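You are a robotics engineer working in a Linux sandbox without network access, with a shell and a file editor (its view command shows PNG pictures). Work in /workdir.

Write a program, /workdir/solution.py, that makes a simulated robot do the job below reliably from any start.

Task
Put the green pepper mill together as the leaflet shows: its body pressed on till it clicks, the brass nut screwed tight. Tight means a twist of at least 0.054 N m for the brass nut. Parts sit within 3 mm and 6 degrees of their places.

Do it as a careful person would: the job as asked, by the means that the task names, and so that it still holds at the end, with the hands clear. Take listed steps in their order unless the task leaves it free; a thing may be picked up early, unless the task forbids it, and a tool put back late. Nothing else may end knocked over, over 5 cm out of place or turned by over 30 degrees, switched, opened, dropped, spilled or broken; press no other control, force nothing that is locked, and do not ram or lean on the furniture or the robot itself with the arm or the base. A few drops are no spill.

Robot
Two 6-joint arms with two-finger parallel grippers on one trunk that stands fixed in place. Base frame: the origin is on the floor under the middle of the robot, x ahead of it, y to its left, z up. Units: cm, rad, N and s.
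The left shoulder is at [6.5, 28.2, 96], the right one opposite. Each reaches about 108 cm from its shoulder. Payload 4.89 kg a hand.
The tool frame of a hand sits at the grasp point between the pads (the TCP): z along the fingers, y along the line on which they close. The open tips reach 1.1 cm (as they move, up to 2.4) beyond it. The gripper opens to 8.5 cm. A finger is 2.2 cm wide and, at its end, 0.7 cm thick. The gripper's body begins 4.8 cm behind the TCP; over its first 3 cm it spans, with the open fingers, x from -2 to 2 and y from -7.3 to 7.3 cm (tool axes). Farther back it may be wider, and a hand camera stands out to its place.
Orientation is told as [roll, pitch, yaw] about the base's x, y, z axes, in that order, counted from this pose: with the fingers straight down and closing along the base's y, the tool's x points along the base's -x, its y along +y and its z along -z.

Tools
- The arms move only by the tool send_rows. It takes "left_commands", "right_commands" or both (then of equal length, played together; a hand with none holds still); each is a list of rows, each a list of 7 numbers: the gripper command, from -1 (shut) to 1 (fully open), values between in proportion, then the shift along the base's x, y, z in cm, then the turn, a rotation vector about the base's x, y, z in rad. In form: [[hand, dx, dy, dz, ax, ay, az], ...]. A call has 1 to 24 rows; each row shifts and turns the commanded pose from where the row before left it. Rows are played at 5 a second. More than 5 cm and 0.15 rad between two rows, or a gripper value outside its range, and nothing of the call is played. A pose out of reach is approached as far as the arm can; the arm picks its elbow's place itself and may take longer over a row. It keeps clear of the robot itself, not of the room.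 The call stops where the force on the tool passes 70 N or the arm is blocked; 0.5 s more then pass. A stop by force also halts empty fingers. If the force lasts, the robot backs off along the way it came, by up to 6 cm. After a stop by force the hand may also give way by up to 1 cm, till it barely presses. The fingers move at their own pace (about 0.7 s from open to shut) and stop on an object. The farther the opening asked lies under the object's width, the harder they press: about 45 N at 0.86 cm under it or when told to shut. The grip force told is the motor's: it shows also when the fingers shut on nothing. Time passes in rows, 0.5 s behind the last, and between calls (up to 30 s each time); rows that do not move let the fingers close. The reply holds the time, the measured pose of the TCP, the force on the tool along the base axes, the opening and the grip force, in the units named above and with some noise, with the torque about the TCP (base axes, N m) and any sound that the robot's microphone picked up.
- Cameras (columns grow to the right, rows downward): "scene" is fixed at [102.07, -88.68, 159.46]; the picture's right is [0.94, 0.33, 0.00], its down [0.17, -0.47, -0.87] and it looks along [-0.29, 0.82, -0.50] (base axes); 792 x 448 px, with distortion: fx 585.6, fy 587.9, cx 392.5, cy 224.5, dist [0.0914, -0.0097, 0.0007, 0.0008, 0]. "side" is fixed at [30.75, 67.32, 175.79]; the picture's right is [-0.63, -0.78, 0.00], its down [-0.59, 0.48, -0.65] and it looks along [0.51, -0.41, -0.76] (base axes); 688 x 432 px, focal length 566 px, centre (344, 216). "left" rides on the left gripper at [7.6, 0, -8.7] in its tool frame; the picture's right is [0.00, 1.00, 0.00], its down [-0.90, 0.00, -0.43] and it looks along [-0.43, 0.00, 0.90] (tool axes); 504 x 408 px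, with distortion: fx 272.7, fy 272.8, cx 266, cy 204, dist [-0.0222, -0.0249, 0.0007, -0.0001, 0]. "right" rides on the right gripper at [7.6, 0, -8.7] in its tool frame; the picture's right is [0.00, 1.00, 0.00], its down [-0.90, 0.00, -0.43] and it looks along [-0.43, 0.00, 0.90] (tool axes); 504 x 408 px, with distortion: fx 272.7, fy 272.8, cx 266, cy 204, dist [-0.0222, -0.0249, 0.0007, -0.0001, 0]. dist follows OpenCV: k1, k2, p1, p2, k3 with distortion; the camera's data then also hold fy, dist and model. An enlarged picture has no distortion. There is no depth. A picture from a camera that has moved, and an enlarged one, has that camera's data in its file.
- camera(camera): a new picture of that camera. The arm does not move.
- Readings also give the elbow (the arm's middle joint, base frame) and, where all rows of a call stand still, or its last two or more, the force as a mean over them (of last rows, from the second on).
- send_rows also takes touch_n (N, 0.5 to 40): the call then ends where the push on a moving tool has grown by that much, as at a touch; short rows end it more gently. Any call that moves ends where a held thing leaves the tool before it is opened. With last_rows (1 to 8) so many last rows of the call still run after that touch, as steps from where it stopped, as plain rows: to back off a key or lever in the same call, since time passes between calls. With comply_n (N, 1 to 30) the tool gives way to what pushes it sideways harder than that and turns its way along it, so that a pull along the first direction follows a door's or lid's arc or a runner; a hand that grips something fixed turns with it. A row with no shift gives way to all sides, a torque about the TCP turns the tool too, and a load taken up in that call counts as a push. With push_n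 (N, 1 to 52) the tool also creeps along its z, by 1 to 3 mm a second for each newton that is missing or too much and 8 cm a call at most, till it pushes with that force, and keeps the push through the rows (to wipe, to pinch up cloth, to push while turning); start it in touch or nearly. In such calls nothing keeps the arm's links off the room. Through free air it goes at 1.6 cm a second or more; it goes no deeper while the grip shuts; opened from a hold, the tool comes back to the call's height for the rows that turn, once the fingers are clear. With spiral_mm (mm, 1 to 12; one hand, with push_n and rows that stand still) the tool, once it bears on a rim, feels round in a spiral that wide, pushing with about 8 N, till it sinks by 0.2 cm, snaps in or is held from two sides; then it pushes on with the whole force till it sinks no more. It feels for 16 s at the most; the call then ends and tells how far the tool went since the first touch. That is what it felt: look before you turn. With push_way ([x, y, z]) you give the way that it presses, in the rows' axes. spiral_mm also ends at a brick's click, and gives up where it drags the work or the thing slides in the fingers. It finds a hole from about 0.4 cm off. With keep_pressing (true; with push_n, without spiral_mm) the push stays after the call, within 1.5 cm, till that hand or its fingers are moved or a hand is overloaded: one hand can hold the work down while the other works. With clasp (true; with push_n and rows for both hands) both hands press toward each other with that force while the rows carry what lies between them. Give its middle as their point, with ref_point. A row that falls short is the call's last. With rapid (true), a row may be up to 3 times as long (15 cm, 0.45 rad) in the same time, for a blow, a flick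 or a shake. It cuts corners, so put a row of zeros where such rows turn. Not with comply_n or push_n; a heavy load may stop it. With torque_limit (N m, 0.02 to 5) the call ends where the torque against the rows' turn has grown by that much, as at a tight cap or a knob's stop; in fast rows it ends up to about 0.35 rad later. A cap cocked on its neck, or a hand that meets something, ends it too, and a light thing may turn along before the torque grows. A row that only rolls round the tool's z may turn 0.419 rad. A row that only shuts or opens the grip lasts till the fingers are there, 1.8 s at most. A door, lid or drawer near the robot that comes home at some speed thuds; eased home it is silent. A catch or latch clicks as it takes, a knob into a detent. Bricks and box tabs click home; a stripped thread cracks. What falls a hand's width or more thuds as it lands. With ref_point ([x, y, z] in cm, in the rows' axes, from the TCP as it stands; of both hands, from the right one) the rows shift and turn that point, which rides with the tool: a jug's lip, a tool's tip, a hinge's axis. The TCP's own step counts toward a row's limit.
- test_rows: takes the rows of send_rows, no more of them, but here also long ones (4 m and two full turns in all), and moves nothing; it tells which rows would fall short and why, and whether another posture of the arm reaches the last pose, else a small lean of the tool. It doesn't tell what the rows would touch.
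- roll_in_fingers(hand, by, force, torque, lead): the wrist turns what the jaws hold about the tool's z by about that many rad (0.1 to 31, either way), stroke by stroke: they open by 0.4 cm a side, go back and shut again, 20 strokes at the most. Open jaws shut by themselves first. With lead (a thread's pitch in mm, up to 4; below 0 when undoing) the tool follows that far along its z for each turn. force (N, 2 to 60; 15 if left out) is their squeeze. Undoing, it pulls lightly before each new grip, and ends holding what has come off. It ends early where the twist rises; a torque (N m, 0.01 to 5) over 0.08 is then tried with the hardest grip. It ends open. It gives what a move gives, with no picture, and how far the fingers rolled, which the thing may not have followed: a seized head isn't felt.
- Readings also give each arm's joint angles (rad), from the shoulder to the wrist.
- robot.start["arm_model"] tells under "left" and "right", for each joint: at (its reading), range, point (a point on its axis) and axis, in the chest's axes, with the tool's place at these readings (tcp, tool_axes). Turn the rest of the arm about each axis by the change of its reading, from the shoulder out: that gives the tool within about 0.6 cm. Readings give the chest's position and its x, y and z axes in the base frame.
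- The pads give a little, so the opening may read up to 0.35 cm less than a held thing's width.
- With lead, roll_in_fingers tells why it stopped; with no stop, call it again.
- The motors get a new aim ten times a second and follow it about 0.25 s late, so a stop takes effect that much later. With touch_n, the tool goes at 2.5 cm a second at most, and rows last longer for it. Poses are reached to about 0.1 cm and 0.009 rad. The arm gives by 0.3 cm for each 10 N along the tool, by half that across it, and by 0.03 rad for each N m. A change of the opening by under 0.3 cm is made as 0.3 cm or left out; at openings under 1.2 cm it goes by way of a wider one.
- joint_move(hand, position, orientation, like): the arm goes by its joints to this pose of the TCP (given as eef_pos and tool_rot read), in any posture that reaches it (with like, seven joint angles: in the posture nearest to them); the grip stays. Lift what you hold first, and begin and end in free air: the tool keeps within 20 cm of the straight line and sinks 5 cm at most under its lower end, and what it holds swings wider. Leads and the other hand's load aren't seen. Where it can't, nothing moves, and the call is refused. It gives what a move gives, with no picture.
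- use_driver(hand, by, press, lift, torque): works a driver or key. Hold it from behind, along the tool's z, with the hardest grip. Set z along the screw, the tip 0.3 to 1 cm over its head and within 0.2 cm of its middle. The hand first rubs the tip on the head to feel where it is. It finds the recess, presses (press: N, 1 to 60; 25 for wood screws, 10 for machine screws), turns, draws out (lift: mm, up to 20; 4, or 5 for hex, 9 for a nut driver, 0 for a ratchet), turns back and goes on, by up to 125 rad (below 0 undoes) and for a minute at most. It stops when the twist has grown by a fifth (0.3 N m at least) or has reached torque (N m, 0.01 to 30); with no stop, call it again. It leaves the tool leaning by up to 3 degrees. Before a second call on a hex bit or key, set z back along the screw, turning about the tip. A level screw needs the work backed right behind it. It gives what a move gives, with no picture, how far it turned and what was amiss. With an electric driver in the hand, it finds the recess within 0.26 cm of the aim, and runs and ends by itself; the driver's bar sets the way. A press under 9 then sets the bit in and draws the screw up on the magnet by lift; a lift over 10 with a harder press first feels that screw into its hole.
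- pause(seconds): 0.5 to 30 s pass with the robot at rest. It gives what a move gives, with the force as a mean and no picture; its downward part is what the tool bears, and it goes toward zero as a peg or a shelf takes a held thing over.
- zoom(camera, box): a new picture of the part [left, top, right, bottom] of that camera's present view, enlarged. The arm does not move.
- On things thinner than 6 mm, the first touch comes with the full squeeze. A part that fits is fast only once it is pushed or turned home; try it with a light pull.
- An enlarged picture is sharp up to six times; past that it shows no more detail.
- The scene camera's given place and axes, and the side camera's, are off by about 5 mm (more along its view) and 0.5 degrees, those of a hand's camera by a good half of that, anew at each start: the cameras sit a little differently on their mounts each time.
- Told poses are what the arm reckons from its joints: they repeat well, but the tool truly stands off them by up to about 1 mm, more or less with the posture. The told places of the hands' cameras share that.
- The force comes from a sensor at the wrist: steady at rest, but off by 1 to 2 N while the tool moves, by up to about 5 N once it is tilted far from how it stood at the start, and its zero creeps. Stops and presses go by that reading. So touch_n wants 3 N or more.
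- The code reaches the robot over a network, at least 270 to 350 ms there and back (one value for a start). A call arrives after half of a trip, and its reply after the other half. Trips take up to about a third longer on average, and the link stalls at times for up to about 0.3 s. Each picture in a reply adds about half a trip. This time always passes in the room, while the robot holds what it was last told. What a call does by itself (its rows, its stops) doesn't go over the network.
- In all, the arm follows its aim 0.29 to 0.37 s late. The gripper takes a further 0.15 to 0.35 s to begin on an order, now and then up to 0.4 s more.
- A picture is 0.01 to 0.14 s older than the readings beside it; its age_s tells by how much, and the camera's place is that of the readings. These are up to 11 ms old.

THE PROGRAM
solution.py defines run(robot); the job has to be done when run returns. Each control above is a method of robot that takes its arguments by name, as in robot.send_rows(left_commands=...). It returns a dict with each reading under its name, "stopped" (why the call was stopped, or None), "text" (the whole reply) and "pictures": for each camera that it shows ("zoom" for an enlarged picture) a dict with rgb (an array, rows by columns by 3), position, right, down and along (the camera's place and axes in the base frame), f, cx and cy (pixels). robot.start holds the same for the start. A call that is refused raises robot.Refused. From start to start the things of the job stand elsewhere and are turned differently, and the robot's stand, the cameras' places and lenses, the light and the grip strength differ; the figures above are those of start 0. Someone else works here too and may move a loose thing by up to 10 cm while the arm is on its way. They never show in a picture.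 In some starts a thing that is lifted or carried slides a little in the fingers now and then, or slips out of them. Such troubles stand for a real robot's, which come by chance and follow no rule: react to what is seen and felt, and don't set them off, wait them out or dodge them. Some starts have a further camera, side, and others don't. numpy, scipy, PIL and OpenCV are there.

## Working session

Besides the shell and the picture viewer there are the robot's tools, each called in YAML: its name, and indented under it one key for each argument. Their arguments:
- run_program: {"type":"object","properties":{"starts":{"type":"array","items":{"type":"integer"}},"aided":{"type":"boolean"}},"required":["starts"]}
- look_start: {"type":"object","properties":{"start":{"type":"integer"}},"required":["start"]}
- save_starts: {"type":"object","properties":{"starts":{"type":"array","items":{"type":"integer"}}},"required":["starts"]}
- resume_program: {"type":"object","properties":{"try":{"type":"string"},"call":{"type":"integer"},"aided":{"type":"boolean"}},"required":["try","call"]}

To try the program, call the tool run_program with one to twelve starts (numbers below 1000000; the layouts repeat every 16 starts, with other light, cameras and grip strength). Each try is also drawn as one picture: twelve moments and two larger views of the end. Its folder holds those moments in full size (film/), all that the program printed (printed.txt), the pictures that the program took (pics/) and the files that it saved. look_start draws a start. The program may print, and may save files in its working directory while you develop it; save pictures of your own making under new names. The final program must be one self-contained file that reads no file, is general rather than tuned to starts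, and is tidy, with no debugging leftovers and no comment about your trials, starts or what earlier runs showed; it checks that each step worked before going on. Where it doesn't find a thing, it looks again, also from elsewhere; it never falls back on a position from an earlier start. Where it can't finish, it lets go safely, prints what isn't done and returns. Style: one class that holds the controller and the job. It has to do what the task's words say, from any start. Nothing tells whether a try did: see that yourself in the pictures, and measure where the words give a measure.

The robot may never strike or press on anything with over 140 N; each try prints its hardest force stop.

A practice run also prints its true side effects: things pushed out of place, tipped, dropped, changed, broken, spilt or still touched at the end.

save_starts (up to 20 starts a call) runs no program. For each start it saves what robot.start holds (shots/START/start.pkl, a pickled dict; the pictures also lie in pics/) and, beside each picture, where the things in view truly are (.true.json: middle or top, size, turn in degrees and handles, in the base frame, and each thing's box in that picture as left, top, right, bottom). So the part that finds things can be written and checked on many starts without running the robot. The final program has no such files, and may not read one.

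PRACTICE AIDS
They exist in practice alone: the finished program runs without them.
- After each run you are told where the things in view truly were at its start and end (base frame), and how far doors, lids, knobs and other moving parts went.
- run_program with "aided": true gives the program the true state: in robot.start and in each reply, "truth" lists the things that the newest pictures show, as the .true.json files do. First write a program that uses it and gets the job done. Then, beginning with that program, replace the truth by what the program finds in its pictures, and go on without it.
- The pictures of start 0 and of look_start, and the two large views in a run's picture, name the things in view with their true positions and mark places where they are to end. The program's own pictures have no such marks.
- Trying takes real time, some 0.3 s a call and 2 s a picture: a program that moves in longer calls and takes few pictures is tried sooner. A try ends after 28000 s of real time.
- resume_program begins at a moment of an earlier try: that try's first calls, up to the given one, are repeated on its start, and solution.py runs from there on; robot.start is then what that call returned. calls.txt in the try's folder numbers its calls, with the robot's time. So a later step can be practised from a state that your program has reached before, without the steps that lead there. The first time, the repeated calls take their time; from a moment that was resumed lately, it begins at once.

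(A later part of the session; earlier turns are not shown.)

```bash
cd /workdir; cat src/d_fit* src/e_find*
```

```text
# ------------------------------------------------- fitting shapes to pictures

@functools.lru_cache(None)
def section(stack):
    """Filled half-section of stacked parts, 50 cells to the cm, a little shrunk."""
    image = np.zeros((1100, 200), np.uint8)
    for name, height in stack:
        outline = (np.array(PROFILE[name])[:, :2] + [0, height + 1]) * 50
        cv2.fillPoly(image, [np.round(outline).astype(np.int32)], 1)
    return cv2.erode(image, np.ones((5, 5))) > 0


def profile_edges(profile, eye):
    """Points and tangents of the rims and outlines that a turned shape shows to an eye."""
    corners = np.array(profile)
    start, run = corners[:, :2], np.roll(corners[:, :2], -1, 0) - corners[:, :2]
    normals = unit(run[:, ::-1] * [1, -1])
    away, bearing = np.hypot(eye[0], eye[1]), np.arctan2(eye[1], eye[0])
    points, tangents = [], []
    for k, (radius, height) in enumerate(start):
        angle = bearing + np.linspace(0, 2 * np.pi, int(12 + 22 * radius), endpoint=False)
        before, after = (n[0] * (away * np.cos(angle - bearing) - radius) + n[1] * (eye[2] - height) > 0
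                         for n in normals[[k - 1, k]])
        angle = angle[(before | after if corners[k, 2] else before != after) & (radius > 0)]
        points.append(np.stack([radius * np.cos(angle), radius * np.sin(angle), height + 0 * angle], -1))
        tangents.append(np.stack([-np.sin(angle), np.cos(angle), 0 * angle], -1))
        count = int(round(length(run[k]) / 0.22))
        if normals[k, 0] > 0.05 and count:
            radius, height = (start[k] + run[k] * (np.arange(count)[:, None] + 0.5) / count).T
            cosine = (radius[0] - normals[k, 1] * (eye[2] - height[0]) / normals[k, 0]) / max(away, 1e-6)
            for angle in bearing + np.arccos(cosine) * np.array([-1, 1]) if abs(cosine) < 1 else ():
                points.append(np.stack([radius * np.cos(angle), radius * np.sin(angle), height], -1))
                tangents.append(np.tile(unit(np.append(run[k, 0] * np.array([np.cos(angle), np.sin(angle)]),
                                                       run[k, 1])), (count, 1)))
    return np.concatenate(points), np.concatenate(tangents)


def part_edges(name, eye):
    points, tangents = profile_edges(PROFILE[name], eye)
    if name != "shaft":
        return points, tangents
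    half, bottom, top = SQUARE
    turned = (points[:, 2] < bottom + 0.05) | (points[:, 2] > top - 0.05)
    square = np.array([(x, y, z) for x in (-half, half) for y in (-half, half) for z in np.arange(bottom + 0.3, top, 0.4)
                       if max(x * (eye[0] - x), y * (eye[1] - y)) > 0] or np.zeros((0, 3)))
    return np.concatenate([points[turned], square]), np.concatenate([tangents[turned], np.tile(UP, (len(square), 1))])


def sight_lines(points, eye, reach):
    steps = np.linspace(0.06, 1, 48) ** 2 * reach + 0.05
    return points[:, None] + unit(eye - points)[:, None] * steps[:, None]


def turned_shape(*stack):
    """The edge model of parts, given as (name, height), that stand on one axis."""
    def edges(eye):
        pieces = [part_edges(name, eye - height * UP) for name, height in stack]
        points = np.concatenate([piece[0] + height * UP for piece, (_, height) in zip(pieces, stack)])
        tangents = np.concatenate([piece[1] for piece in pieces])
        path, filled = sight_lines(points, eye, 9.0), section(stack)
        row = np.clip(np.round((path[..., 2] + 1) * 50), 0, filled.shape[0] - 1).astype(int)
        column = np.clip(np.round(length(path[..., :2]) * 50), 0, filled.shape[1] - 1).astype(int)
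        seen = ~filled[row, column].any(1)
        return points[seen], tangents[seen]
    return edges


def wire_shape(lines):
    """The edge model of straight lines, each given by its two ends."""
    points, tangents = [], []
    for start, end in np.array(lines, float):
        count = max(4, int(length(end - start) / 0.15))
        points.append(start + (end - start) * (np.arange(count)[:, None] + 0.5) / count)
        tangents.append(np.tile(unit(end - start), (count, 1)))
    return lambda eye: (np.concatenate(points), np.concatenate(tangents))


def tones(view):
    """Brightness and two colour differences, on a logarithmic scale."""
    red, green, blue = np.moveaxis(np.log(view["rgb"].astype(np.float32) + 14), -1, 0)
    return np.stack([(red + green + blue) / 3, 2.0 * (red - green), 1.3 * (green - blue)], -1)


def edge_peaks(view, points, tangents, reach):
    """For each model point the way across its edge, and offsets and strengths of picture edges that way."""
    if "slopes" not in view:
        smooth = blur(view.get("tones", tones(view)), 1.3)
        view["slopes"] = np.gradient(smooth, axis=1), np.gradient(smooth, axis=0)
    across = unit(np.cross(points - view["pose"][:3, 3], tangents))
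    pixel = np.median(project(view, points)[2]) / view["f"]
    offsets = np.linspace(-reach, reach, 2 * int(np.clip(reach / pixel, 8, 160)) + 1)
    columns, rows, _ = project(view, points[:, None] + across[:, None] * offsets[:, None])
    way = unit(np.stack([columns[:, -1] - columns[:, 0], rows[:, -1] - rows[:, 0]]).T).T[:, :, None, None]
    right, down = (sample(slope, columns, rows) for slope in view["slopes"])
    contrast = length(right * way[0] + down * way[1]) - 0.8 * length(down * way[0] - right * way[1])
    before, here, after = contrast[:, :-2], contrast[:, 1:-1], contrast[:, 2:]
    peaks = np.where((here > before) & (here >= after) & (here > 0), here, 0)
    places = offsets[1:-1] + (offsets[1] - offsets[0]) * 0.5 * (after - before) / np.maximum(2 * here - before - after, 1e-9)
    best = np.argsort(-peaks, 1)[:, :8]
    peaks, places = np.take_along_axis(peaks, best, 1), np.take_along_axis(places, best, 1)
    return across, np.where(peaks > 0, places, 9.0), peaks ** 2 / (peaks ** 2 + 0.022 ** 2)


def shown_edges(shape, pose, view, hiders):
    """The model's points and tangents that a picture can show."""
    eye = view["pose"][:3, 3]
    points, tangents = shape(mapped(inverted(pose), eye[None])[0])
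    points, tangents = mapped(pose, points), tangents @ pose[:3, :3].T
    columns, rows, depth = project(view, points)
    height, width = view["rgb"].shape[:2]
    shown = (columns > 3) & (columns < width - 4) & (rows > 3) & (rows < height - 4) & (depth > 2)
    path = sight_lines(points, eye, 0.8 * np.median(length(points - eye)))
    for solid in [*hiders, *view.get("hiders", ())]:
        shown &= distance(path, solid).min(1) > 0
    return points[shown], tangents[shown]


def fit(shape, pose, views, spread, pivot=None, hiders=()):
    """Move a shape onto the edges in pictures.

    spread tells how far it is expected to shift along and to turn about the axes of pivot.
    Gives the pose and its support: the share of the shape's edges that the pictures bear out (nan if all are hidden).
    """
    pivot = pose if pivot is None else pivot
    spread, found, support = np.array(spread, float), np.zeros(6), 0.0
    random = np.random.default_rng(0)

    def placed(values):
        return pivot @ small_motion(values * spread) @ inverted(pivot) @ pose

    for starts, width in ((240, 2.5), (24, 0.6), (1, 0.0)):
        gains, places, strengths = [], [], []
        for view in views:
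            points, tangents = shown_edges(shape, placed(found), view, hiders)
            if len(points) < 12:
                continue
            across, arms = unit(np.cross(points - view["pose"][:3, 3], tangents)), points - pivot[:3, 3]
            gain = np.hstack([across @ pivot[:3, :3], np.cross(arms, across) @ pivot[:3, :3]]) * spread
            _, place, strength = edge_peaks(view, points, tangents, 0.15 + width * length(gain).max())
            gains.append(gain), places.append(place + (gain @ found)[:, None]), strengths.append(strength)
        if not gains:
            return pose, np.nan
        gain, place, strength = (np.concatenate(rows) for rows in (gains, places, strengths))
        if starts > 1:
            some = random.permutation(len(gain))[:160]
            gain, place, strength = gain[some], place[some], strength[some]
        guesses = found + 0.5 * width * random.normal(size=(starts, 6)) * (np.arange(starts) > 0)[:, None]
        for tolerance in np.geomspace(0.04 + 0.05 * width, 0.03, 8):
            for keep in (False, True):
                misses = place - (guesses @ gain.T)[..., None]
                weights = strength * np.exp(-0.5 * (misses / tolerance) ** 2)
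                shares = weights.max(-1).mean(-1)
                if keep:
                    order = np.argsort(0.5 * dot(guesses, guesses) - 60 * shares)[:max(1, 2 * len(guesses) // 3)]
                    guesses, support = guesses[order], float(shares[order[0]])
                    continue
                weights *= 60 / len(gain) / tolerance ** 2 / np.maximum(weights.sum(-1, keepdims=True), 1)
                normal = np.einsum("hn,ni,nj->hij", weights.sum(-1), gain, gain, optimize=True) + np.eye(6)
                guesses = np.linalg.solve(normal, (dot(weights, place) @ gain)[..., None])[..., 0]
        found = guesses[0]
    return placed(found), support


def imprint(shape, pose, view):
    """The edge model of a part as one picture shows it, which is truer than its drawing from that side."""
    points, tangents = shown_edges(shape, pose, view, ())
    if len(points) < 24:
        return shape
    across, places, strengths = edge_peaks(view, points, tangents, 0.15)
    strengths = strengths * np.exp(-0.5 * (places / 0.05) ** 2)
    clear = strengths.max(1) > 0.2
    points = points + across * np.take_along_axis(places, strengths.argmax(1)[:, None], 1)
    edges = mapped(inverted(pose), points[clear]), tangents[clear] @ pose[:3, :3]
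    return lambda eye: edges

# ------------------------------------------------ finding things by colour

CELL = 0.25
MAP_X, MAP_Y = np.arange(42, 108, CELL), np.arange(-46, 46, CELL)


def likeness(view, colour):
    if colour not in view:
        middle, spread = COLOUR[colour]
        offset = (blur(tones(view), 0.7) - view["counter tones"] - middle) / spread
        view[colour] = np.exp(-0.5 * dot(offset, offset)).astype(np.float32)
    return view[colour]


def brightness(view, least):
    """Near 1 where a picture is brighter than the counter by more than least, else 0."""
    return np.clip(3 * (tones(view)[..., 0] - view["counter tones"][0] - least), 0, 1).astype(np.float32)


def colour_map(views, colour, height):
    """How much each cell of a level plane has this colour, over all views that show it."""
    total, count = 0.0, 0.0
    for view in views:
        values, valid = from_above(view, likeness(view, colour), level_grid(MAP_X, MAP_Y, height))
        total, count = total + values * valid, count + valid
    return (total / np.maximum(count, 1)).astype(np.float32)


def patch_scores(colours, half_length, half_width, yaw=0.0, hole=0.0):
    """How well a patch of the colour with round ends stands out at each cell."""
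    x, y = np.mgrid[-36:37, -36:37] * CELL
    along, across = x * np.cos(yaw) + y * np.sin(yaw), y * np.cos(yaw) - x * np.sin(yaw)
    radius = np.hypot(np.maximum(abs(along) - half_length + half_width, 0), across)
    inside, around = (radius < half_width) & (radius >= hole), abs(radius - half_width - 1.1) < 0.5
    return cv2.filter2D(colours, -1, inside / inside.sum() - 0.9 * around / around.sum(), borderType=cv2.BORDER_CONSTANT)


def best_cells(scores, count, least):
    """(score, x, y, layer) of the highest peaks in a stack of score maps."""
    top = scores.max(0)
    cells = np.argwhere((top == ndimage.maximum_filter(top, 21)) & (top > least))
    peaks = [(top[i, j], MAP_X[i], MAP_Y[j], int(scores[:, i, j].argmax())) for i, j in cells]
    return sorted(peaks, reverse=True)[:count]


def upright_sightings(views, name, level):
    radius, heights = {"rack": (3.0, [1.8]), "body": (2.2, [2, 5, 8])}.get(name) or (RADIUS[name], [0.65 * HEIGHT[name]])
    scores = [patch_scores(colour_map(views, COLOUR_OF[name], level + height), radius, radius, hole=1.0 * (name == "ring"))
              for height in heights]
    return [(score, x, y, None) for score, x, y, _ in best_cells(np.min(scores, 0)[None], 5, 0.08)]


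def sightings(views, name, level):
    """Likely places of a thing, best first, as (score, x, y, yaw); yaw is None unless it is long and lies."""
    found = upright_sightings(views, "rack" if name == "shaft" else name, level)
    if name not in ("body", "shaft"):
        return found
    half_width, step = (2.4, 12) if name == "body" else (0.4, 3)
    yaws = np.radians(np.arange(0, 180, step))
    colours = colour_map(views, COLOUR_OF[name], level + half_width + 0.3)
    scores = np.array([patch_scores(colours, HEIGHT[name] / 2, half_width, yaw) for yaw in yaws])
    lying = [(score, x, y, yaws[k]) for score, x, y, k in best_cells(scores, 2, 0.1)]
    return found[:1] + lying + found[1:2] if name == "shaft" else sorted(found[:2] + lying, reverse=True, key=lambda s: s[0])


def fit_coils(pose, view, reach):
    """(pose, support) of a lying spring, from the bright patch of its coils, which are too alike to serve as edges."""
    scale, centre = 2.5, middle("spring", pose)
    steps, yaws = np.arange(-35, 36) * CELL / scale, np.radians(np.arange(-30, 31, 3)) + np.arctan2(pose[1, 2], pose[0, 2])
    size = 2 * int(0.2 * view["f"] / length(centre - view["pose"][:3, 3])) + 1
    bright = cv2.morphologyEx(brightness(view, 0.2), cv2.MORPH_CLOSE, cv2.getStructuringElement(cv2.MORPH_ELLIPSE, (size, size)))
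    patch, _ = from_above(view, bright, level_grid(centre[0] + steps, centre[1] + steps, centre[2]))
    scores = np.array([patch_scores(patch, 1.3 * scale, 0.6 * scale, yaw) for yaw in yaws])
    scores *= np.hypot(steps[:, None], steps) < 2 * reach
    k, i, j = np.unravel_index(scores.argmax(), scores.shape)
    return shift(*centre + [steps[i], steps[j], 0]) @ turn("z", yaws[k] - yaws.mean()) @ shift(*-centre) @ pose, scores.max()


def counter_edge(bare):
    """The x at which the counter begins, from the map of its colour."""
    across = np.percentile(bare[:, abs(MAP_Y) < 25], 65, axis=1)
    return float(MAP_X[np.argmax(ndimage.gaussian_filter1d(across, 2, order=1) * (MAP_X < 85))])


def open_counter(bare):
    """How far each cell lies from the counter's edge and from anything larger than a part."""
    small = cv2.getStructuringElement(cv2.MORPH_ELLIPSE, (45, 45))
    free = cv2.morphologyEx((blur(bare, 1.5) > 0.3).astype(np.uint8), cv2.MORPH_CLOSE, small)
    return ndimage.distance_transform_edt(np.pad(free, 1))[1:-1, 1:-1] * CELL


def leaflet_pose(views, level, edge):
    """The pose of the leaflet's easel on the counter, or None."""
    depth, half, height, ridge = LEAFLET
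    bright = [brightness(view, 0.55) for view in views]

    def border(grow):
        """Points round the leaning board, so far outside its edges."""
        slope = np.array([ridge + depth, 0, height])
        ups, alongs = np.linspace(-grow, length(slope) + grow, 12), np.linspace(-half - grow, half + grow, 12)
        return np.array([[-depth, y, 0] + up * unit(slope) for up in ups for y in alongs
                         if up in ups[[0, -1]] or y in alongs[[0, -1]]])

    def card(poses, points):
        least = np.full((len(poses), len(points)), 2.0)
        for view, image in zip(views, bright):
            values, valid = from_above(view, image, mapped(poses, points))
            least = np.where(valid, np.minimum(least, values), least)
        return np.where(least < 2, least - 0.3, 0).mean(1)

    best = np.array([edge + depth + 5, 0.0, 0.0])
    for margin, spans, counts in ((1.5, (5, 60, 0), (6, 61, 1)), (0.6, (2.4, 2.4, 0.14), (13, 13, 11))):
        trials = best + list(itertools.product(*(np.linspace(-s, s, n) for s, n in zip(spans, counts))))
        poses = turn("z", trials[:, 2])
        poses[:, :3, 3] = trials * [1, 1, 0] + level * UP
        scores = card(poses, border(-margin)) - card(poses, border(margin))
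        best = trials[scores.argmax()]
    return poses[scores.argmax()] if scores.max() > 0.2 else None


@functools.lru_cache(None)
def rests(name):
    """The poses in which a part can rest, over the point under its middle, the most upright first."""
    outline = np.array([(s * r, z) for r, z, _ in PROFILE[name] for s in (-1, 1)], np.float32)
    hull = cv2.convexHull(outline)[:, 0].astype(float)
    middle, poses = np.array([0, HEIGHT[name] / 2]), {}
    for start, end in zip(hull, np.roll(hull, -1, 0)):
        way = unit(end - start)
        normal = np.array([way[1], -way[0]])
        if normal[0] > -1e-6 and -0.3 < (middle - start) @ way < length(end - start) + 0.3:
            angle = np.arctan2(abs(normal[0]), -normal[1])
            poses[angle] = shift(z=(start - middle) @ normal) @ turn("y", angle) @ shift(z=-middle[1])
    return [poses[angle] for angle in sorted(poses) if name != "shaft" or is_lying(poses[angle])]
```

```bash
cd /workdir; cat src/e_grasp* src/f_job* src/g_move*
```

```text
# ---------------------------------------------------------- parts and grasps

def require(condition, trouble):
    if not condition:
        raise RuntimeError(trouble)


def middle(name, pose):
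    return pose[:3, 3] + pose[:3, 2] * BANDS[name][-1][2] / 2


def solids_of(things):
    return [cylinder(pose, *band) for name, pose in things.items() for band in BANDS[name]]


def outline_of(things):
    """Points on the outsides of things."""
    angles = np.linspace(0, 2 * np.pi, 6, endpoint=False)
    return np.concatenate([mapped(pose, np.array([(radius * np.cos(a), radius * np.sin(a), z) for a in angles
                                                  for radius, bottom, top in BANDS[name]
                                                  for z in np.linspace(bottom, top, 2 + int((top - bottom) / 4))]))
                           for name, pose in things.items()])


def spheres_of(name, pose):
    """Rows of x, y, z and radius that roughly cover a part."""
    rows = []
    for radius, bottom, top in BANDS[name]:
        inset = min(0.6 * radius, (top - bottom) / 2)
        heights = np.linspace(bottom + inset, top - inset, 1 + int((top - bottom) / 2))
        rows += [(*(pose[:3, 3] + z * pose[:3, 2]), 0.3 + 1.1 * radius) for z in heights]
    return np.array(rows)


def without(things, *names):
    return {name: pose for name, pose in things.items() if name not in names}


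def apart_from(things, name, pose):
    """The things that a part at this pose has to stay out of: the shaft may stand in its rack."""
    return without(things, name, "rack") if name == "shaft" and not is_lying(pose) else without(things, name)


def grasp(name, tilt, height, depth, across=0.0):
    """The tool in a part's frame: the pads reach depth past the part's axis at this height."""
    return shift(z=height) @ pointing(tilt, 0) @ shift(-across, 0, depth - finger_reach(WIDTH[name]))


def corner_grasp(name, tilt, height):
    """A grasp with the pads' lowest corner at this height."""
    across = PAD_HALF_WIDTH * np.clip(tilt / 28, -1, 1)
    return grasp(name, tilt, height + (PAD_HALF_WIDTH - abs(across)) * abs(np.sin(np.radians(tilt))), 0, across)


@functools.lru_cache(None)
def grasps(name):
    """The ways to hold a part, the best first."""
    if name in ("shaft", "body", "top"):
        tilts, height, depth = {"shaft": ((40, 50, 62), 7.0, 1.25), "body": ((50, 60, 72), 6.3, 1.65),
                                "top": ((0, 20, 40, -20), 2.5, 1.6)}[name]
        return [grasp(name, tilt, height, depth) for tilt in tilts]
    tilts, height = {"foot": ((0, 20, 40, -20), 1.72), "ring": ((42, 50), 1.0), "spring": ((42, 50), 0.7),
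                     "guide": ((0, 20, 40, -20), 1.63), "nut": ((0, 20, 40, -20), 0.35)}[name]
    return [corner_grasp(name, tilt, height) for tilt in tilts]


@functools.lru_cache(None)
def all_grasps(name):
    """Those, and further ways that only serve to move a part or to turn it over."""
    if name in ("foot", "guide"):
        return grasps(name)
    height, depth = {"shaft": (7.0, 0.45), "ring": (0.9, 0.6), "spring": (1.75, 0.42), "body": (6.3, 1.2),
                     "top": (2.4, 1.3), "nut": (1.0, 0.45)}[name]
    more = [grasp(name, tilt, height, depth, across) for tilt in (50, 130) for across in (-0.7, 0, 0.7)]
    more += [grasp(name, 90, height, depth)]
    if HEIGHT[name] < 5:
        more += [corner_grasp(name, tilt, HEIGHT[name] / 4) for tilt in (0, 20, -20)]
        more += [grasp(name, 180, min(height, HEIGHT[name] / 2), depth)]
    return grasps(name) + more


def contact(name, held):
    """The frame, in the tool's, where the pads touch a held part; its z lies along the part."""
    return shift(z=finger_reach(WIDTH[name]) - 0.8) @ turn("y", np.arctan2(held[0, 2], held[2, 2]))


def rise_at_mill(name):
    """How far above its seat a part is clear of the mill."""
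    return (HEIGHT["foot"] if name == "shaft" else SHAFT_TIP) + 2.5 - SEAT[name]


def straight(start, end, step):
    """Poses along a straight way, at most step apart."""
    way, rotation = end[:3, 3] - start[:3, 3], rotation_between(start, end)
    shares = np.linspace(0, 1, 2 + int(max(length(way) / step, length(rotation) / 0.1)))
    poses = turn(unit(rotation), shares * length(rotation)) @ start
    poses[:, :3, 3] = start[:3, 3] + shares[:, None] * way
    return poses


def barrier(gap):
    """Grows steeply as a gap closes; RISKY is reached at about half a centimetre."""
    return np.maximum(gap - 0.3, 0.01) ** -2.0


def nearest_gap(points, radii, centres, sizes):
    """The least gap between two sets of spheres, for each of the leading entries."""
    squares = dot(points, points)[..., None] + dot(centres, centres)[..., None, :] - 2 * points @ np.swapaxes(centres, -1, -2)
    return (np.sqrt(np.maximum(squares, 0)) - radii[:, None] - sizes).min((-1, -2))


def arm_spheres(hand, joints, opening, load=()):
    """Centres and radii of the spheres over an arm, its hand and its load, in that order."""
    tools, centres, radii = arm_at(SIDE[hand], joints)
    carried = np.vstack([hand_spheres(opening), *load])
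    return np.concatenate([centres, mapped(tools, carried[:, :3])], -2), np.append(radii, carried[:, 3])


RISKY = 25.0
AZIMUTHS = np.radians(np.arange(0, 360, 15))
HOME = {hand: shift(36, 30 * side, 122) @ DOWNWARD for hand, side in SIDE.items()}
SURVEY = ((56, 8, 5, 0), (66, 14, 15, -45), (62, 8, -10, -115), (60, -2, 15, 40), (70, 8, 28, 0))
SURVEY_HEIGHT, USUAL_COUNTER = 121.5, 90.0
SURE = dict(dict.fromkeys(SEAT, 0.62), shaft=0.45, mill=0.4)
KEPT, SLID, SWUNG = ((0.01, 0.03, 0.01, 0.003, 0.003, 0.003), (0.03, 0.03, 0.35, 0.003, 0.005, 0.003),
                     (0.35, 0.04, 0.35, 0.02, 0.15, 0.02))
NUDGES = ((0, 0), (0, 0), (0.1, 0), (-0.1, 0), (0, 0.1), (0, -0.1))
TWISTS = tuple((0, 0, np.radians(angle)) for angle in (0, 22, 45, -22, 10, -35))
PRESS_OPENING, PRESS_RISE = 3.3, 8.0
PITCH, NUT_TRAVEL, NUT_RISE = 0.7, 0.5, 4.0
SQUARE_PLAY, GRIP_GIVE = 0.22, 1.15
ATTEMPTS = 5
SEARCH_ORDER = ("shaft", "body", "top", "foot", "guide", "ring", "nut", "spring")


class MillAssembler:
    """Controls both arms and builds the mill. A step that fails raises RuntimeError and is tried anew."""

    def __init__(self, robot):
        self.robot, self.reading = robot, robot.start
        self.asked = dict.fromkeys(SIDE, FULL_OPENING)
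        self.bias = dict.fromkeys(SIDE, np.zeros(3))
        self.camera_error = dict.fromkeys(SIDE, np.eye(4))
        self.height_error = dict.fromkeys(SIDE, 0.0)
        self.mount = {hand: inverted(camera_pose(robot.start["pictures"][hand])) @ self.tool(hand) for hand in SIDE}
        self.counter_tones = {}
        self.level, self.edge, self.free_counter = USUAL_COUNTER, None, None
        self.counter, self.furniture = [], []
        self.things, self.built, self.planned_risk = {}, [], 0.0
        self.held, self.imprint = {}, None

    # ------------------------------------------------------------ planning

    def risk(self, hand, joints, opening, things, snug=None, load=(), other=None):
        """How close postures come to anything. The counter and the things named in snug may be neared closely."""
        risks = barrier(joint_room(joints))
        reachable = risks < 4 * RISKY
        points, radii = arm_spheres(hand, joints[reachable], opening, load)
        groups = [(self.counter, 1 if snug is None else 4), (self.furniture, 1)]
        groups += [(solids_of({name: pose}), 4 if name in (snug or ()) else 1) for name, pose in things.items()]
        total = barrier(2 + nearest_gap(points[:, ARM_SPHERES:ARM_SPHERES + BULKY_SPHERES],
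                                        radii[ARM_SPHERES:ARM_SPHERES + BULKY_SPHERES], points[:, :14], radii[:14]))
        for solids, weight in groups:
            if solids:
                total += barrier(weight * np.min([(distance(points, solid) - radii).min(-1) for solid in solids], 0))
        if load:
            total += np.clip(self.edge + 3 - points[:, -len(load[0]):, 0].mean(1), 0, 2)
        if other is not None:
            total += barrier(nearest_gap(points, radii, *other))
        risks[reachable] += total
        return risks

    def visit_risk(self, hand, name, tools, rise, things, snug=()):
        """The risk of taking up or setting down a part at each of these tool poses."""
        backed = np.array([shift(z=-way) for way in (0, BACK_OFF / 2, BACK_OFF)])
        raised = np.array([shift(z=way) for way in np.linspace(0, rise, 2 + int(rise / 7))[1:]])
        risks = np.zeros(len(tools))
        for poses, opening in ((tools[:, None] @ backed, WIDTH[name] + SLACK), (raised @ tools[:, None], WIDTH[name])):
            alive = risks < RISKY
            joints = joints_for(SIDE[hand], poses[alive])
            jumps = abs(np.diff(joints, axis=1)).max((1, 2), initial=0) > 1.5
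            found = self.risk(hand, joints, opening, without(things, name), snug).max(1) + RISKY * jumps
            risks[alive] = np.maximum(risks[alive], found)
        return risks

    def best_pickup(self, hand, name, hold, things):
        """(risk, tool in the part's frame) for the best way round to take a part with this grasp."""
        holds = turn("z", AZIMUTHS[::6] if name == "shaft" else AZIMUTHS) @ hold
        tools = things[name] @ holds
        sight = np.linspace(self.eye(hand, tools), things[name][:3, 3] + 0.3 * UP, 20)
        hidden = np.any([distance(sight, solid).min(0) < 0 for solid in solids_of(without(things, name))], 0)
        risks = self.visit_risk(hand, name, tools, 4.0, things) + 2.0 * hidden
        return risks.min(), holds[risks.argmin()]

    def best_placing(self, hand, name, hold, goal, things, on_mill):
        """(risk, part's pose) for the best way round to set down a part at a goal."""
        poses = shift(*goal[:3, 3]) @ turn("z", AZIMUTHS) @ shift(*-goal[:3, 3]) @ goal
        if not on_mill:
            outline = mapped(poses, outline_of({name: np.eye(4)}))
            gaps = [distance(outline, solid) for solid in solids_of(apart_from(things, name, goal)) + self.furniture]
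            risks = barrier(np.min([*gaps, outline[..., 0] - self.edge], axis=(0, 2)))
            risks += self.visit_risk(hand, name, shift(z=0.3) @ poses @ hold, 4.0, things)
        else:
            stack = list(SEAT)[:list(SEAT).index(name)]
            risks = self.visit_risk(hand, name, shift(z=0.3) @ poses @ hold, rise_at_mill(name), things, stack)
            if name == "top":
                risks = ndimage.maximum_filter1d(risks, 7, mode="wrap")
        return risks.min(), poses[risks.argmin()]

    def best_way(self, name, things, goal, on_mill=True):
        """(risk, hand, tool in the part's frame) for the best way to bring a part to a goal in one go."""
        best = (RISKY, None, None)
        for rank, hold in enumerate(grasps(name)):
            for hand in SIDE:
                if 0.4 * rank < best[0]:
                    risk, turned = self.best_pickup(hand, name, hold, things)
                    risk += 0.4 * rank
                    if risk < best[0]:
                        risk += self.best_placing(hand, name, turned, goal, things, on_mill)[0]
                        best = min(best, (risk, hand, turned), key=lambda way: way[0])
        return best

    def best_press(self, site, things):
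        """(risk, hand, its pose) for pressing on the body's rim at a site."""
        best, others = (RISKY, None, None), without(things, "foot", "shaft", "ring", "spring", "body")
        for tilt, hand in itertools.product((0, 15, 28), SIDE):
            poses = site @ shift(z=SEAT["body"]) @ turn("z", AZIMUTHS) @ corner_grasp("body", tilt, HEIGHT["body"])
            joints = joints_for(SIDE[hand], np.array([poses, shift(z=PRESS_RISE) @ poses]))
            travel = length((joints[1] - joints_for(SIDE[hand], self.tool(hand))) * JOINT_LEVER)
            risks = self.risk(hand, joints, PRESS_OPENING, others).max(0) + 0.004 * travel + 0.08 * tilt
            best = min(best, (risks.min(), hand, poses[risks.argmin()]), key=lambda way: way[0])
        return best

    def best_pair(self, site, things):
        """(risk, turning hand, its pose, the other hand's pose) for tightening the nut at a site."""
        best = (RISKY, None, None, None)
        over = site @ shift(z=SEAT["nut"]) @ turn("z", AZIMUTHS) @ grasps("nut")[0]
        for hand in SIDE:
            joints = joints_for(SIDE[hand], over)
            postures = np.array([joints, joints_for(SIDE[hand], shift(z=NUT_RISE) @ over)])
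            turning = np.median(self.risk(hand, postures, WIDTH["nut"] + SLACK, without(things, "nut"), SEAT).max(0))
            points, radii = arm_spheres(hand, joints[::3], WIDTH["nut"] + SLACK)
            swept = points[:, :ARM_SPHERES + BULKY_SPHERES].reshape(-1, 3), np.tile(radii[:ARM_SPHERES + BULKY_SPHERES], 8)
            for tilt in (85, 75) if turning < best[0] else ():
                holds = site @ shift(z=SEAT["top"]) @ turn("z", AZIMUTHS) @ grasp("top", tilt, 2.2, 0.9)
                poses = holds[:, None] @ np.array([shift(z=-way) for way in (0, BACK_OFF)])
                risks = self.risk(OTHER[hand], joints_for(-SIDE[hand], poses), FULL_OPENING - 1, without(things, "top"),
                                  SEAT, other=swept).max(1) + turning + 0.03 * (85 - tilt)
                best = min(best, (risks.min(), hand, over[abs(joints[:, 5]).argmin()], holds[risks.argmin()]),
                           key=lambda pair: pair[0])
        return best

    def free_spots(self, name, count):
        """Points on the bare counter with room for a part, the roomiest and handiest first."""
        grid = level_grid(MAP_X, MAP_Y, self.level)
        others = solids_of(without(self.things, name)) + self.furniture
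        room = np.min([self.free_counter - 1, *(distance(grid + UP, solid) for solid in others)], 0)
        scores = np.minimum(room, 8) - 0.15 * np.hypot(np.maximum(grid[..., 0] - 68, 0) * 2, grid[..., 1])
        scores[room < max(RADIUS[name], HEIGHT[name] / 3) + 1.2] = -np.inf
        spots = []
        while len(spots) < count and np.isfinite(scores.max()):
            spots.append(grid[np.unravel_index(scores.argmax(), scores.shape)])
            scores[length(grid - spots[-1]) < 5] = -np.inf
        return spots

    def resting_places(self, name):
        """(cost, pose) for places where a part may be set down; standing is better than lying."""
        return [(5.0 * is_lying(rest), shift(*spot) @ rest) for spot in self.free_spots(name, 6) for rest in rests(name)
                if lean(rest) < 120]

    def pickups(self, name, things):
        """(risk, tool in the part's frame, hand) for all ways to take a part, the best first."""
        ways = [(*self.best_pickup(hand, name, hold, things), hand) for hold in all_grasps(name) for hand in SIDE]
        return sorted((way for way in ways if way[0] < RISKY), key=lambda way: way[0])

    def best_move(self, part, name):
        """(cost, hand, tool in the part's frame, goal) for moving a part so that the named one can reach its seat."""
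        pickups, hemmed_in = self.pickups(part, self.things), not self.pickups(name, self.things)
        best, seat = (np.inf, None, None, None), self.things["foot"] @ shift(z=SEAT[name])
        for cost, goal in self.resting_places(part) if pickups else ():
            things = dict(self.things, **{part: goal})
            onward = self.best_way(name, things, seat)[0]
            helps = part == name or onward < RISKY or hemmed_in and self.pickups(name, things)
            cost += 2 * onward
            for risk, hold, hand in pickups[:12] if helps else ():
                if cost + risk < best[0]:
                    placing = self.best_placing(hand, part, hold, goal, self.things, False)[0]
                    if placing < RISKY:
                        best = min(best, (cost + risk + placing, hand, hold, goal), key=lambda way: way[0])
        return best

    def site_risk(self, site):
        """The summed risk of building the mill on a foot that stands at this pose."""
        things, total = dict(self.things, foot=site), 0.0
        for name in ORDER:
            goal = site @ shift(z=SEAT[name])
            risk = self.best_way(name, things, goal)[0]
            if risk >= RISKY:
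                risk = 6 + min(self.best_placing(hand, name, grasps(name)[0], goal, things, True)[0] for hand in SIDE)
            things[name], total = goal, total + risk
        return total + self.best_press(site, things)[0] + 2 * self.best_pair(site, things)[0]

    def travel_risk(self, hand, joints):
        """The risk of postures for an arm as it is now, with its load, and with the other arm where it is."""
        other, (name, held) = OTHER[hand], self.held.get(hand, (None, None))
        return self.risk(hand, joints, self.opening(hand), without(self.things, name), load=[spheres_of(name, held)] if name else (),
                         other=arm_spheres(other, joints_for(SIDE[other], self.tool(other)), self.opening(other)))

    def route(self, hand, goal):
        """Postures between which straight joint moves bring the tool to a pose without touching anything."""
        side, start = SIDE[hand], self.tool(hand)
        inward = unit((SHOULDER * [1, side, 1] - goal[:3, 3]) * [1, 1, 0])
        detours = [shift(*(back * inward + up * UP)) @ end @ shift(z=-out) for end in (start, goal) for back, up, out in
                   ((0, 5, 0), (0, 12, 0), (0, 22, 0), (0, 0, 8), (8, 8, 0), (8, 18, 0), (18, 22, 0), (20, 8, 0))]
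        nodes = joints_for(side, np.array([start, goal, HOME[hand], shift(18, -16 * side, 2) @ HOME[hand], *detours]))
        mixed = np.hstack([nodes[4:, :3], np.roll(nodes[4:, 3:], len(detours) // 2, 0)])
        nodes = np.vstack([nodes, mixed])
        risks = self.travel_risk(hand, nodes)
        if risks[1] > 8 * RISKY:
            raise RuntimeError(f"the {hand} arm can't go there")
        limit = max(4.0, 1.05 * risks[:2].max())
        nodes = nodes[risks <= limit]
        spans = length((nodes[:, None] - nodes) * JOINT_LEVER)
        costs, known = spans + 12.0, set()
        while True:
            totals, before = dijkstra(costs, indices=0, return_predecessors=True)
            if totals[1] > 1e6:
                raise RuntimeError(f"there is no free way for the {hand} arm")
            path = [1]
            while path[0]:
                path.insert(0, before[path[0]])
            fresh = set(zip(path, path[1:])) - known
            if not fresh:
                return nodes[path]
            for a, b in fresh:
                risks = self.travel_risk(hand, np.linspace(nodes[a], nodes[b], 3 + int(spans[a, b] / 1.2)))
                costs[a, b] = 12 + spans[a, b] * (1 + 1.5 * risks.mean()) if risks.max() <= limit else 1e7
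            known |= fresh

    # -------------------------------------------------------------- moving

    def act(self, control, **arguments):
        """Use a control of the robot, keep its readings, and notice when a part has left the fingers."""
        self.reading = reply = getattr(self.robot, control)(**arguments)
        if self.held and "left the tool" in str(reply["stopped"]):
            self.reading = self.robot.pause(seconds=1.0)
        for hand, (name, held) in list(self.held.items()):
            if self.reading[hand + "_opening"] < 0.4 * WIDTH[name]:
                del self.held[hand]
                self.things.pop(name, None)
                if self.is_on_mill(name, self.tool(hand) @ held):
                    self.things[name] = self.things["foot"] @ shift(z=SEAT[name])
                raise RuntimeError(f"the {name} slipped out of the fingers")
        return reply

    def tool(self, hand):
        pose = shift(*(self.reading[hand + "_eef_pos"] + self.bias[hand]))
        pose[:3, :3] = Rotation.from_euler("xyz", self.reading[hand + "_tool_rot"]).as_matrix()
        return pose @ DOWNWARD

    def opening(self, hand):
        return round(float(self.reading[hand + "_opening"]), 1)

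    def send(self, hand, steps, **limits):
        """Play steps (shift and turn) with the grip as it is; tells whether they ran to their end."""
        rows = [[2 * self.asked[hand] / FULL_OPENING - 1, *map(float, step)] for step in steps]
        return not any(self.act("send_rows", **{hand + "_commands": rows[k:k + 24]}, **limits)["stopped"]
                       for k in range(0, len(rows), 24))

    def follow(self, hand, poses, **limits):
        steps = np.hstack([np.diff(poses[:, :3, 3], axis=0), rotation_between(poses[:-1], poses[1:])])
        return self.send(hand, steps, **limits)

    def slide(self, hand, goal, step=1.5, **limits):
        """Move the tool straight to a pose; tells whether it got there."""
        return self.follow(hand, straight(self.tool(hand), goal, step), **limits)

    def go(self, hand, goal):
        """Move the tool to a pose, round whatever is in the way."""
        postures = self.route(hand, goal)
        for start, end in zip(postures, postures[1:]):
            for count in itertools.count(2):
                poses = arm_at(SIDE[hand], np.linspace(start, end, count))[0]
                if (length(np.diff(poses[:, :3, 3], axis=0)).max() < 3.5
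                        and length(rotation_between(poses[:-1], poses[1:])).max() < 0.13):
                    break
            if not self.follow(hand, poses):
                raise RuntimeError(f"the {hand} arm was stopped: {self.reading['stopped']}")

    def set_opening(self, hand, width):
        if abs(width - self.asked[hand]) > 0.01:
            self.asked[hand] = min(width, FULL_OPENING)
            self.send(hand, np.zeros((1, 6)))

    def park(self, hand):
        if length(self.tool(hand)[:3, 3] - HOME[hand][:3, 3]) > 3:
            self.go(hand, HOME[hand])
```

```bash
cd /workdir; cat src/h_look*
```

```text
    # ------------------------------------------------------------- looking

    def in_picture(self, hand, tools, points):
        """Pixel places, in the hand camera's own picture, of points seen from tool poses."""
        lens = self.robot.start["pictures"][hand]
        seen = mapped(self.mount[hand] @ inverted(tools), points)
        slopes = np.clip(seen[..., :2] / np.maximum(seen[..., 2:], 1), -1.1, 1.1)
        squared, (k1, k2) = dot(slopes, slopes)[..., None], lens.get("dist", (0, 0))[:2]
        return slopes * (1 + k1 * squared + k2 * squared ** 2) * lens["f"] + [lens["cx"], lens["cy"]]

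    def picture_size(self, hand):
        return np.array(self.robot.start["pictures"][hand]["rgb"].shape[1::-1])

    def load_solids(self, hand, tool):
        return [solid for name, held in [self.held.get(hand, (None, None))] if name
                for solid in solids_of({name: tool @ held})]

    def eye(self, hand, tools):
        return (tools @ inverted(self.mount[hand]))[..., :3, 3]

    def look(self, hand, points=None, margin=0.8):
        """A picture from a hand's camera, enlarged to some points or else of all that it sees."""
        size = self.picture_size(hand)
        centre = half = size / 2
        if points is not None:
            pixels = self.in_picture(hand, self.tool(hand), np.vstack([points + margin * way for way in np.eye(3)]
                                                                      + [points - margin * way for way in np.eye(3)]))
            low, high = np.clip(pixels.min(0), 0, size), np.clip(pixels.max(0), 0, size)
            half = half * np.clip(max((high - low) / size), 1 / 6, 1)
            centre = np.clip((low + high) / 2, half, size - half)
        picture = self.robot.zoom(camera=hand, box=np.round([*(centre - half), *(centre + half)]).astype(int).tolist())
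        picture = picture["pictures"]["zoom"]
        view = {key: picture[key] for key in ("rgb", "f", "cx", "cy")}
        view.update(told=camera_pose(picture), opening=self.opening(hand))
        self.correct(hand, view)
        self.bias[hand] = view["tool"][:3, 3] - self.reading[hand + "_eef_pos"]
        return view

    def correct(self, hand, view):
        """Give a view the camera's true pose, as far as it is known."""
        pose = shift(z=self.height_error[hand]) @ view["told"] @ self.camera_error[hand]
        tool = pose @ self.mount[hand]
        view.update(pose=pose, tool=tool, hiders=hand_solids(tool, view["opening"]) + self.load_solids(hand, tool))
        view["counter tones"] = self.counter_tones.get(hand)

    def visibility(self, hand, tool, targets):
        """The share of the targets' outsides that a hand's camera would see from a tool pose."""
        points = outline_of(targets)
        pixels = self.in_picture(hand, tool, points)
        seen = ((pixels > 8) & (pixels < self.picture_size(hand) - 8)).all(-1)
        lines = points[:, None] + (self.eye(hand, tool) - points)[:, None] * np.linspace(0.03, 0.9, 36)[:, None]
        others = without(self.things, *targets, *(name for name, _ in self.held.values()))
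        for solid in hand_solids(tool, self.opening(hand)) + self.load_solids(hand, tool) + solids_of(others) + self.furniture:
            seen &= distance(lines, solid).min(1) > 0
        return seen.mean()

    def go_to_see(self, hand, targets, near, ranges=(24, 30), unlike=None, lowest=0.0):
        """Bring the camera to where it sees the targets well: close to one tool pose, from another side than a second."""
        points = outline_of(targets)
        centre = (points.min(0) + points.max(0)) / 2
        stances = [near - shift(*near[:3, 3]) + np.eye(4)]
        stances += [pointing(tilt, azimuth) for tilt in (0, 20, 40) for azimuth in range(0, 360, 30)]
        sights = [inverted(self.mount[hand]) @ shift(*(far * unit(np.array([across, down, 1]))))
                  for far in ranges for across in (-0.4, 0, 0.4) for down in (-0.15, 0.15, 0.4)]
        tools = np.array([shift(*centre) @ stance @ shift(*-sight[:3, 3]) for stance in stances for sight in sights])
        joints = joints_for(SIDE[hand], tools)
        costs = length((joints - joints_for(SIDE[hand], near)) * JOINT_LEVER) + 60 * length(rotation_between(tools, near))
        costs += 25 * self.travel_risk(hand, joints)
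        costs += 400 * (np.minimum(tools[:, 2, 3], self.eye(hand, tools)[:, 2]) < lowest)
        if unlike is not None:
            apart = length(unit(self.eye(hand, tools) - centre) - unit(self.eye(hand, unlike) - centre))
            costs += 400 * np.maximum(0.6 - apart, 0)
        best = (400.0, None)
        for k in np.argsort(costs):
            if costs[k] < best[0]:
                best = min(best, (costs[k] + 150 * (1 - self.visibility(hand, tools[k], targets)), k))
        if best[1] is None:
            raise RuntimeError(f"the {hand} hand finds no place to look from")
        self.go(hand, tools[best[1]])

    def overview(self, hand):
        """Pictures of the whole counter from above."""
        views = []
        for x, y, tilt, azimuth in SURVEY:
            self.go(hand, shift(x, y * SIDE[hand], SURVEY_HEIGHT) @ pointing(tilt, azimuth * SIDE[hand]))
            views.append(self.look(hand))
        return views

    def calibrate_hand(self, hand):
        """Find how the camera sits, from the counter's grain and from the open fingers."""
        self.park(OTHER[hand])
        self.set_opening(hand, FULL_OPENING)
        views = self.overview(hand)
        self.camera_error[hand], level, agreeing = calibrate(views, self.level)
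        if agreeing < 40:
            self.camera_error[hand], level = np.eye(4), self.level
        elif not self.counter_tones:
            self.level = level
        self.height_error[hand] = self.level - level
        grid = level_grid(np.arange(68, 88, 0.5), np.arange(-20, 20, 0.5), self.level)
        self.counter_tones[hand] = np.median(np.concatenate(
            [values[valid] for values, valid in (from_above(view, tones(view), grid) for view in views)]), 0)
        tool = self.tool(hand)
        fingers = self.look(hand, mapped(tool, np.reshape(PAD_LINES, (-1, 3))), margin=0.8)
        found, support = fit(wire_shape(PAD_LINES), fingers["tool"], [dict(fingers, hiders=())], (0.4, 0.4, 0.4, 0, 0, 0))
        found = found if support > 0.5 else tool
        found[:3, :3] = tool[:3, :3]
        self.mount[hand] = inverted(fingers["pose"]) @ found
        for view in views:
            self.correct(hand, view)
        return views

    def map_counter(self):
        """Calibrate both cameras, and find the counter, what stands round it, and every part."""
        views = [view for hand in ("right", "left") for view in self.calibrate_hand(hand)]
        bare = colour_map(views, "counter", self.level)
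        self.edge, self.free_counter = counter_edge(bare), open_counter(bare)
        self.counter = [box(shift(self.edge + 39, 0, self.level / 2), (40, 200, self.level / 2))]
        self.furniture = [box(shift(self.edge + back + 20, 0, self.level), (20, 200, height))
                          for back, height in ((28, 9), (38, 30))]
        leaflet = leaflet_pose(views, self.level, self.edge)
        if leaflet is not None:
            self.furniture.append(wedge(leaflet, *LEAFLET))
        self.take_stock("left", views)

    def take_stock(self, hand, views=()):
        """Find the mill and all loose parts; for those that one hand doesn't find, the other looks too."""
        missing = [name for name in SEARCH_ORDER if name not in self.built[1:]]
        for hand, views in ((hand, views), (OTHER[hand], ())):
            if missing:
                self.park(OTHER[hand])
                views = views or self.overview(hand)
                for _, x, y, _ in sightings(views, "rack", self.level)[:1]:
                    self.things["rack"] = shift(x, y, self.level)
                missing = [name for name in missing if not self.identify(hand, name, views)]
        if missing:
            raise RuntimeError(f"the {' and the '.join(missing)} can't be seen")

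    def group(self, name, pose):
        """The poses of a part and, with the foot, of all that is built on it."""
        return {part: pose @ shift(z=SEAT[part]) for part in self.built} if name in self.built else {name: pose}

    def mill(self):
        return self.group("foot", self.things["foot"])

    def is_on_mill(self, name, pose):
        return bool(self.built) and name != "foot" and length((middle(name, pose) - self.things["foot"][:3, 3])[:2]) < 2

    def fit_part(self, name, pose, views, reach, tipping=0.0):
        """(pose, support) of a part near a pose; it stays at rest unless it may tip."""
        parts = self.group(name, np.eye(4))
        turning = min(0.2 * reach, 0.14) if is_lying(pose) or "shaft" in parts else 0.0
        lengthwise = reach * (4 if name == "shaft" and is_lying(pose) else 1)
        pivot = shift(*middle(name, pose)) @ turn("z", np.arctan2(pose[1, 2], pose[0, 2]))
        others = without(apart_from(self.things, name, pose), *parts, *(part for part, _ in self.held.values()))
        return fit(turned_shape(*((part, place[2, 3]) for part, place in parts.items())), pose, views,
                   (lengthwise, reach, 0.1 + tipping, tipping, tipping, turning), pivot, solids_of(others))

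    def guesses(self, name, views):
        """For each place where a part may be, the poses that it may have there."""
        on_mill = name in self.things and self.is_on_mill(name, self.things[name])
        if name in self.things and not on_mill:
            yield [self.things[name]]
        lying = [rest for rest in rests(name) if is_lying(rest)]
        for _, x, y, yaw in sightings(views, "body" if name == "foot" and "body" in self.built else name, self.level):
            if name in self.built:
                poses = [np.eye(4)]
            elif yaw is not None:
                poses = [turn("z", way) @ shift(ahead) @ rest for ahead in (0, -1.8, 1.8) for rest in lying
                         for way in (yaw, yaw + np.pi)]
            elif name == "shaft":
                poses = [shift(z=SHAFT_IN_RACK) @ turn("z", way) for way in np.radians([0, 22, 45, 67])]
            else:
                poses = [rest for rest in rests(name) if not is_lying(rest)]
                poses += [turn("z", way) @ rest for rest in lying for way in AZIMUTHS[::2] if name != "body"]
            place = shift(x, y, self.level) @ poses[0]
            if self.is_vacant(name, place) and not self.is_on_mill(name, place):
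                yield [shift(x, y, self.level) @ pose for pose in poses]
        if on_mill:
            yield [self.things["foot"] @ shift(z=SEAT[name] + height) for height in (0, 0.8)]

    def is_vacant(self, name, pose):
        """Whether a part can be at this pose: on the counter, and not inside another thing."""
        taken = solids_of(without(self.things, "rack", *self.group(name, pose))) + self.furniture[1:]
        point = middle(name, pose)
        return self.is_on_mill(name, pose) or point[0] > self.edge - 1 and all(distance(point, solid) > 0 for solid in taken)

    def identify(self, hand, name, views):
        """Look closely at the places where a part may be; tells whether it was found."""
        best, sure = (None, 0.0), SURE[name if name not in self.built[:-1] else "mill"]
        reach = 1.4 if "body" in self.group(name, np.eye(4)) else 0.6
        for poses in self.guesses(name, views):
            target = self.group(name, poses[0])
            if self.visibility(hand, self.tool(hand), target) < 0.9:
                self.go_to_see(hand, target, self.tool(hand), (38, 44), lowest=self.level + SHAFT_TIP + 5)
            view = self.look(hand, outline_of(target), margin=1 + 2 * reach)
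            for count, pose in enumerate(poses):
                for share in (1, 0.5):
                    pose, support = self.fit_part(name, pose, [view], share * reach, 0.15 * self.is_on_mill(name, pose))
                if self.is_vacant(name, pose):
                    best = max(best, (pose, support + 0.05 * (lean(pose) < 10)), key=lambda guess: guess[1])
                if count and best[1] > sure and name != "shaft":
                    break
            if best[1] > sure:
                break
        if best[1] > 0.75 * sure:
            self.things.update(self.group(name, best[0]))
        return best[1] > 0.75 * sure

    def track(self, hand, name, views, reach):
        """Add a picture of a loose part, or of the foot with all that is on it, to those taken; tells whether it is there."""
        views.append(self.look(hand, outline_of(self.group(name, self.things[name])), margin=0.6 + reach))
        if name == "spring" and is_lying(self.things[name]):
            pose, support = fit_coils(self.things[name], views[-1], reach + 0.3)
        else:
            pose, _ = self.fit_part(name, self.things[name], views, reach, 0.1 * self.is_on_mill(name, self.things[name]))
            _, support = self.fit_part(name, pose, views[-1:], 0.02)
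        if support < 0.65 * SURE[name if name not in self.built[:-1] else "mill"]:
            return False
        self.things.update(self.group(name, pose))
        return True

    def locate_mill(self, hand, near):
        """Measure the mill's place from two sides; if it has been moved, look round for it first."""
        for last_try in (False, True):
            before, views = self.things["foot"], []
            for reach in (0.5, 0.2):
                self.go_to_see(hand, self.mill(), near, unlike=views[0]["tool"] if views else None)
                if not self.track(hand, "foot", views, reach):
                    break
            else:
                return
            require(not last_try and self.identify(hand, "foot", [self.look(hand)]), "the mill isn't where it was")
            near = shift(*(self.things["foot"] - before)[:3, 3]) @ near

    def picture_of_hold(self, hand, margin=0.8):
        name, held = self.held[hand]
        points = outline_of({name: np.eye(4)}) * [1, 1, min(1, 8 / HEIGHT[name])]
        view = self.look(hand, mapped(self.tool(hand) @ held, points), margin)
        others = apart_from(self.things, name, view["tool"] @ held)
        view["hiders"] = hand_solids(view["tool"], view["opening"]) + solids_of(others)
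        return view

    def learn_hold(self, hand):
        """Note how a part that has just been gripped looks between the fingers."""
        if self.held[hand][0] == "spring":
            return
        view, (name, held) = self.picture_of_hold(hand), self.held[hand]
        shape = turned_shape((name, 0.0))
        pose, _ = fit(shape, view["tool"] @ held, [view], (0.02, 0.04, 0.02, 0.004, 0.004, 0.004), view["tool"])
        self.held[hand], self.imprint = (name, inverted(view["tool"]) @ pose), imprint(shape, pose, view)

    def check_hold(self, hand):
        """See how the held part sits now: as before, slid along its axis, or slid and turned between the pads."""
        if self.held[hand][0] == "spring":
            return
        view, (name, held) = self.picture_of_hold(hand), self.held[hand]
        fits = [fit(self.imprint, view["tool"] @ held, [view], spread, view["tool"] @ contact(name, held))
                for spread in (KEPT, SLID, SWUNG)]
        pose, support = fits[np.argmax(np.nan_to_num([support for _, support in fits]) - [0, 0.05, 0.12])]
        self.held[hand] = name, inverted(view["tool"]) @ pose
        if not support > 0.58:
            self.find_hold(hand)

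    def find_hold(self, hand):
        """Search a wider picture for a held part that has slid or swung far."""
        view, (name, held) = self.picture_of_hold(hand, 3.5), self.held[hand]
        pose, pivot = view["tool"] @ held, view["tool"] @ contact(name, held)
        guesses = [(pivot @ turn("y", angle) @ inverted(pivot) @ pose, SWUNG) for angle in (0, 0.35, -0.35, 0.7, -0.7)]
        guesses += [(shift(*far * way) @ pose, spread) for far in (0.8, 1.6, 2.4, 3.2) for way, spread in
                    ((pose[:3, 2], SLID), (-pose[:3, 2], SLID), (-UP, SWUNG))]
        fits = [fit(turned_shape((name, 0.0)), guess, [view], spread, pivot) for guess, spread in [(pose, KEPT), *guesses]]
        handicaps = [0] + [0.05 if spread == SLID else 0.1 for _, spread in guesses]
        pose, _ = fits[np.argmax(np.nan_to_num([support for _, support in fits]) - handicaps)]
        self.held[hand] = name, inverted(view["tool"]) @ pose
        self.learn_hold(hand)
```

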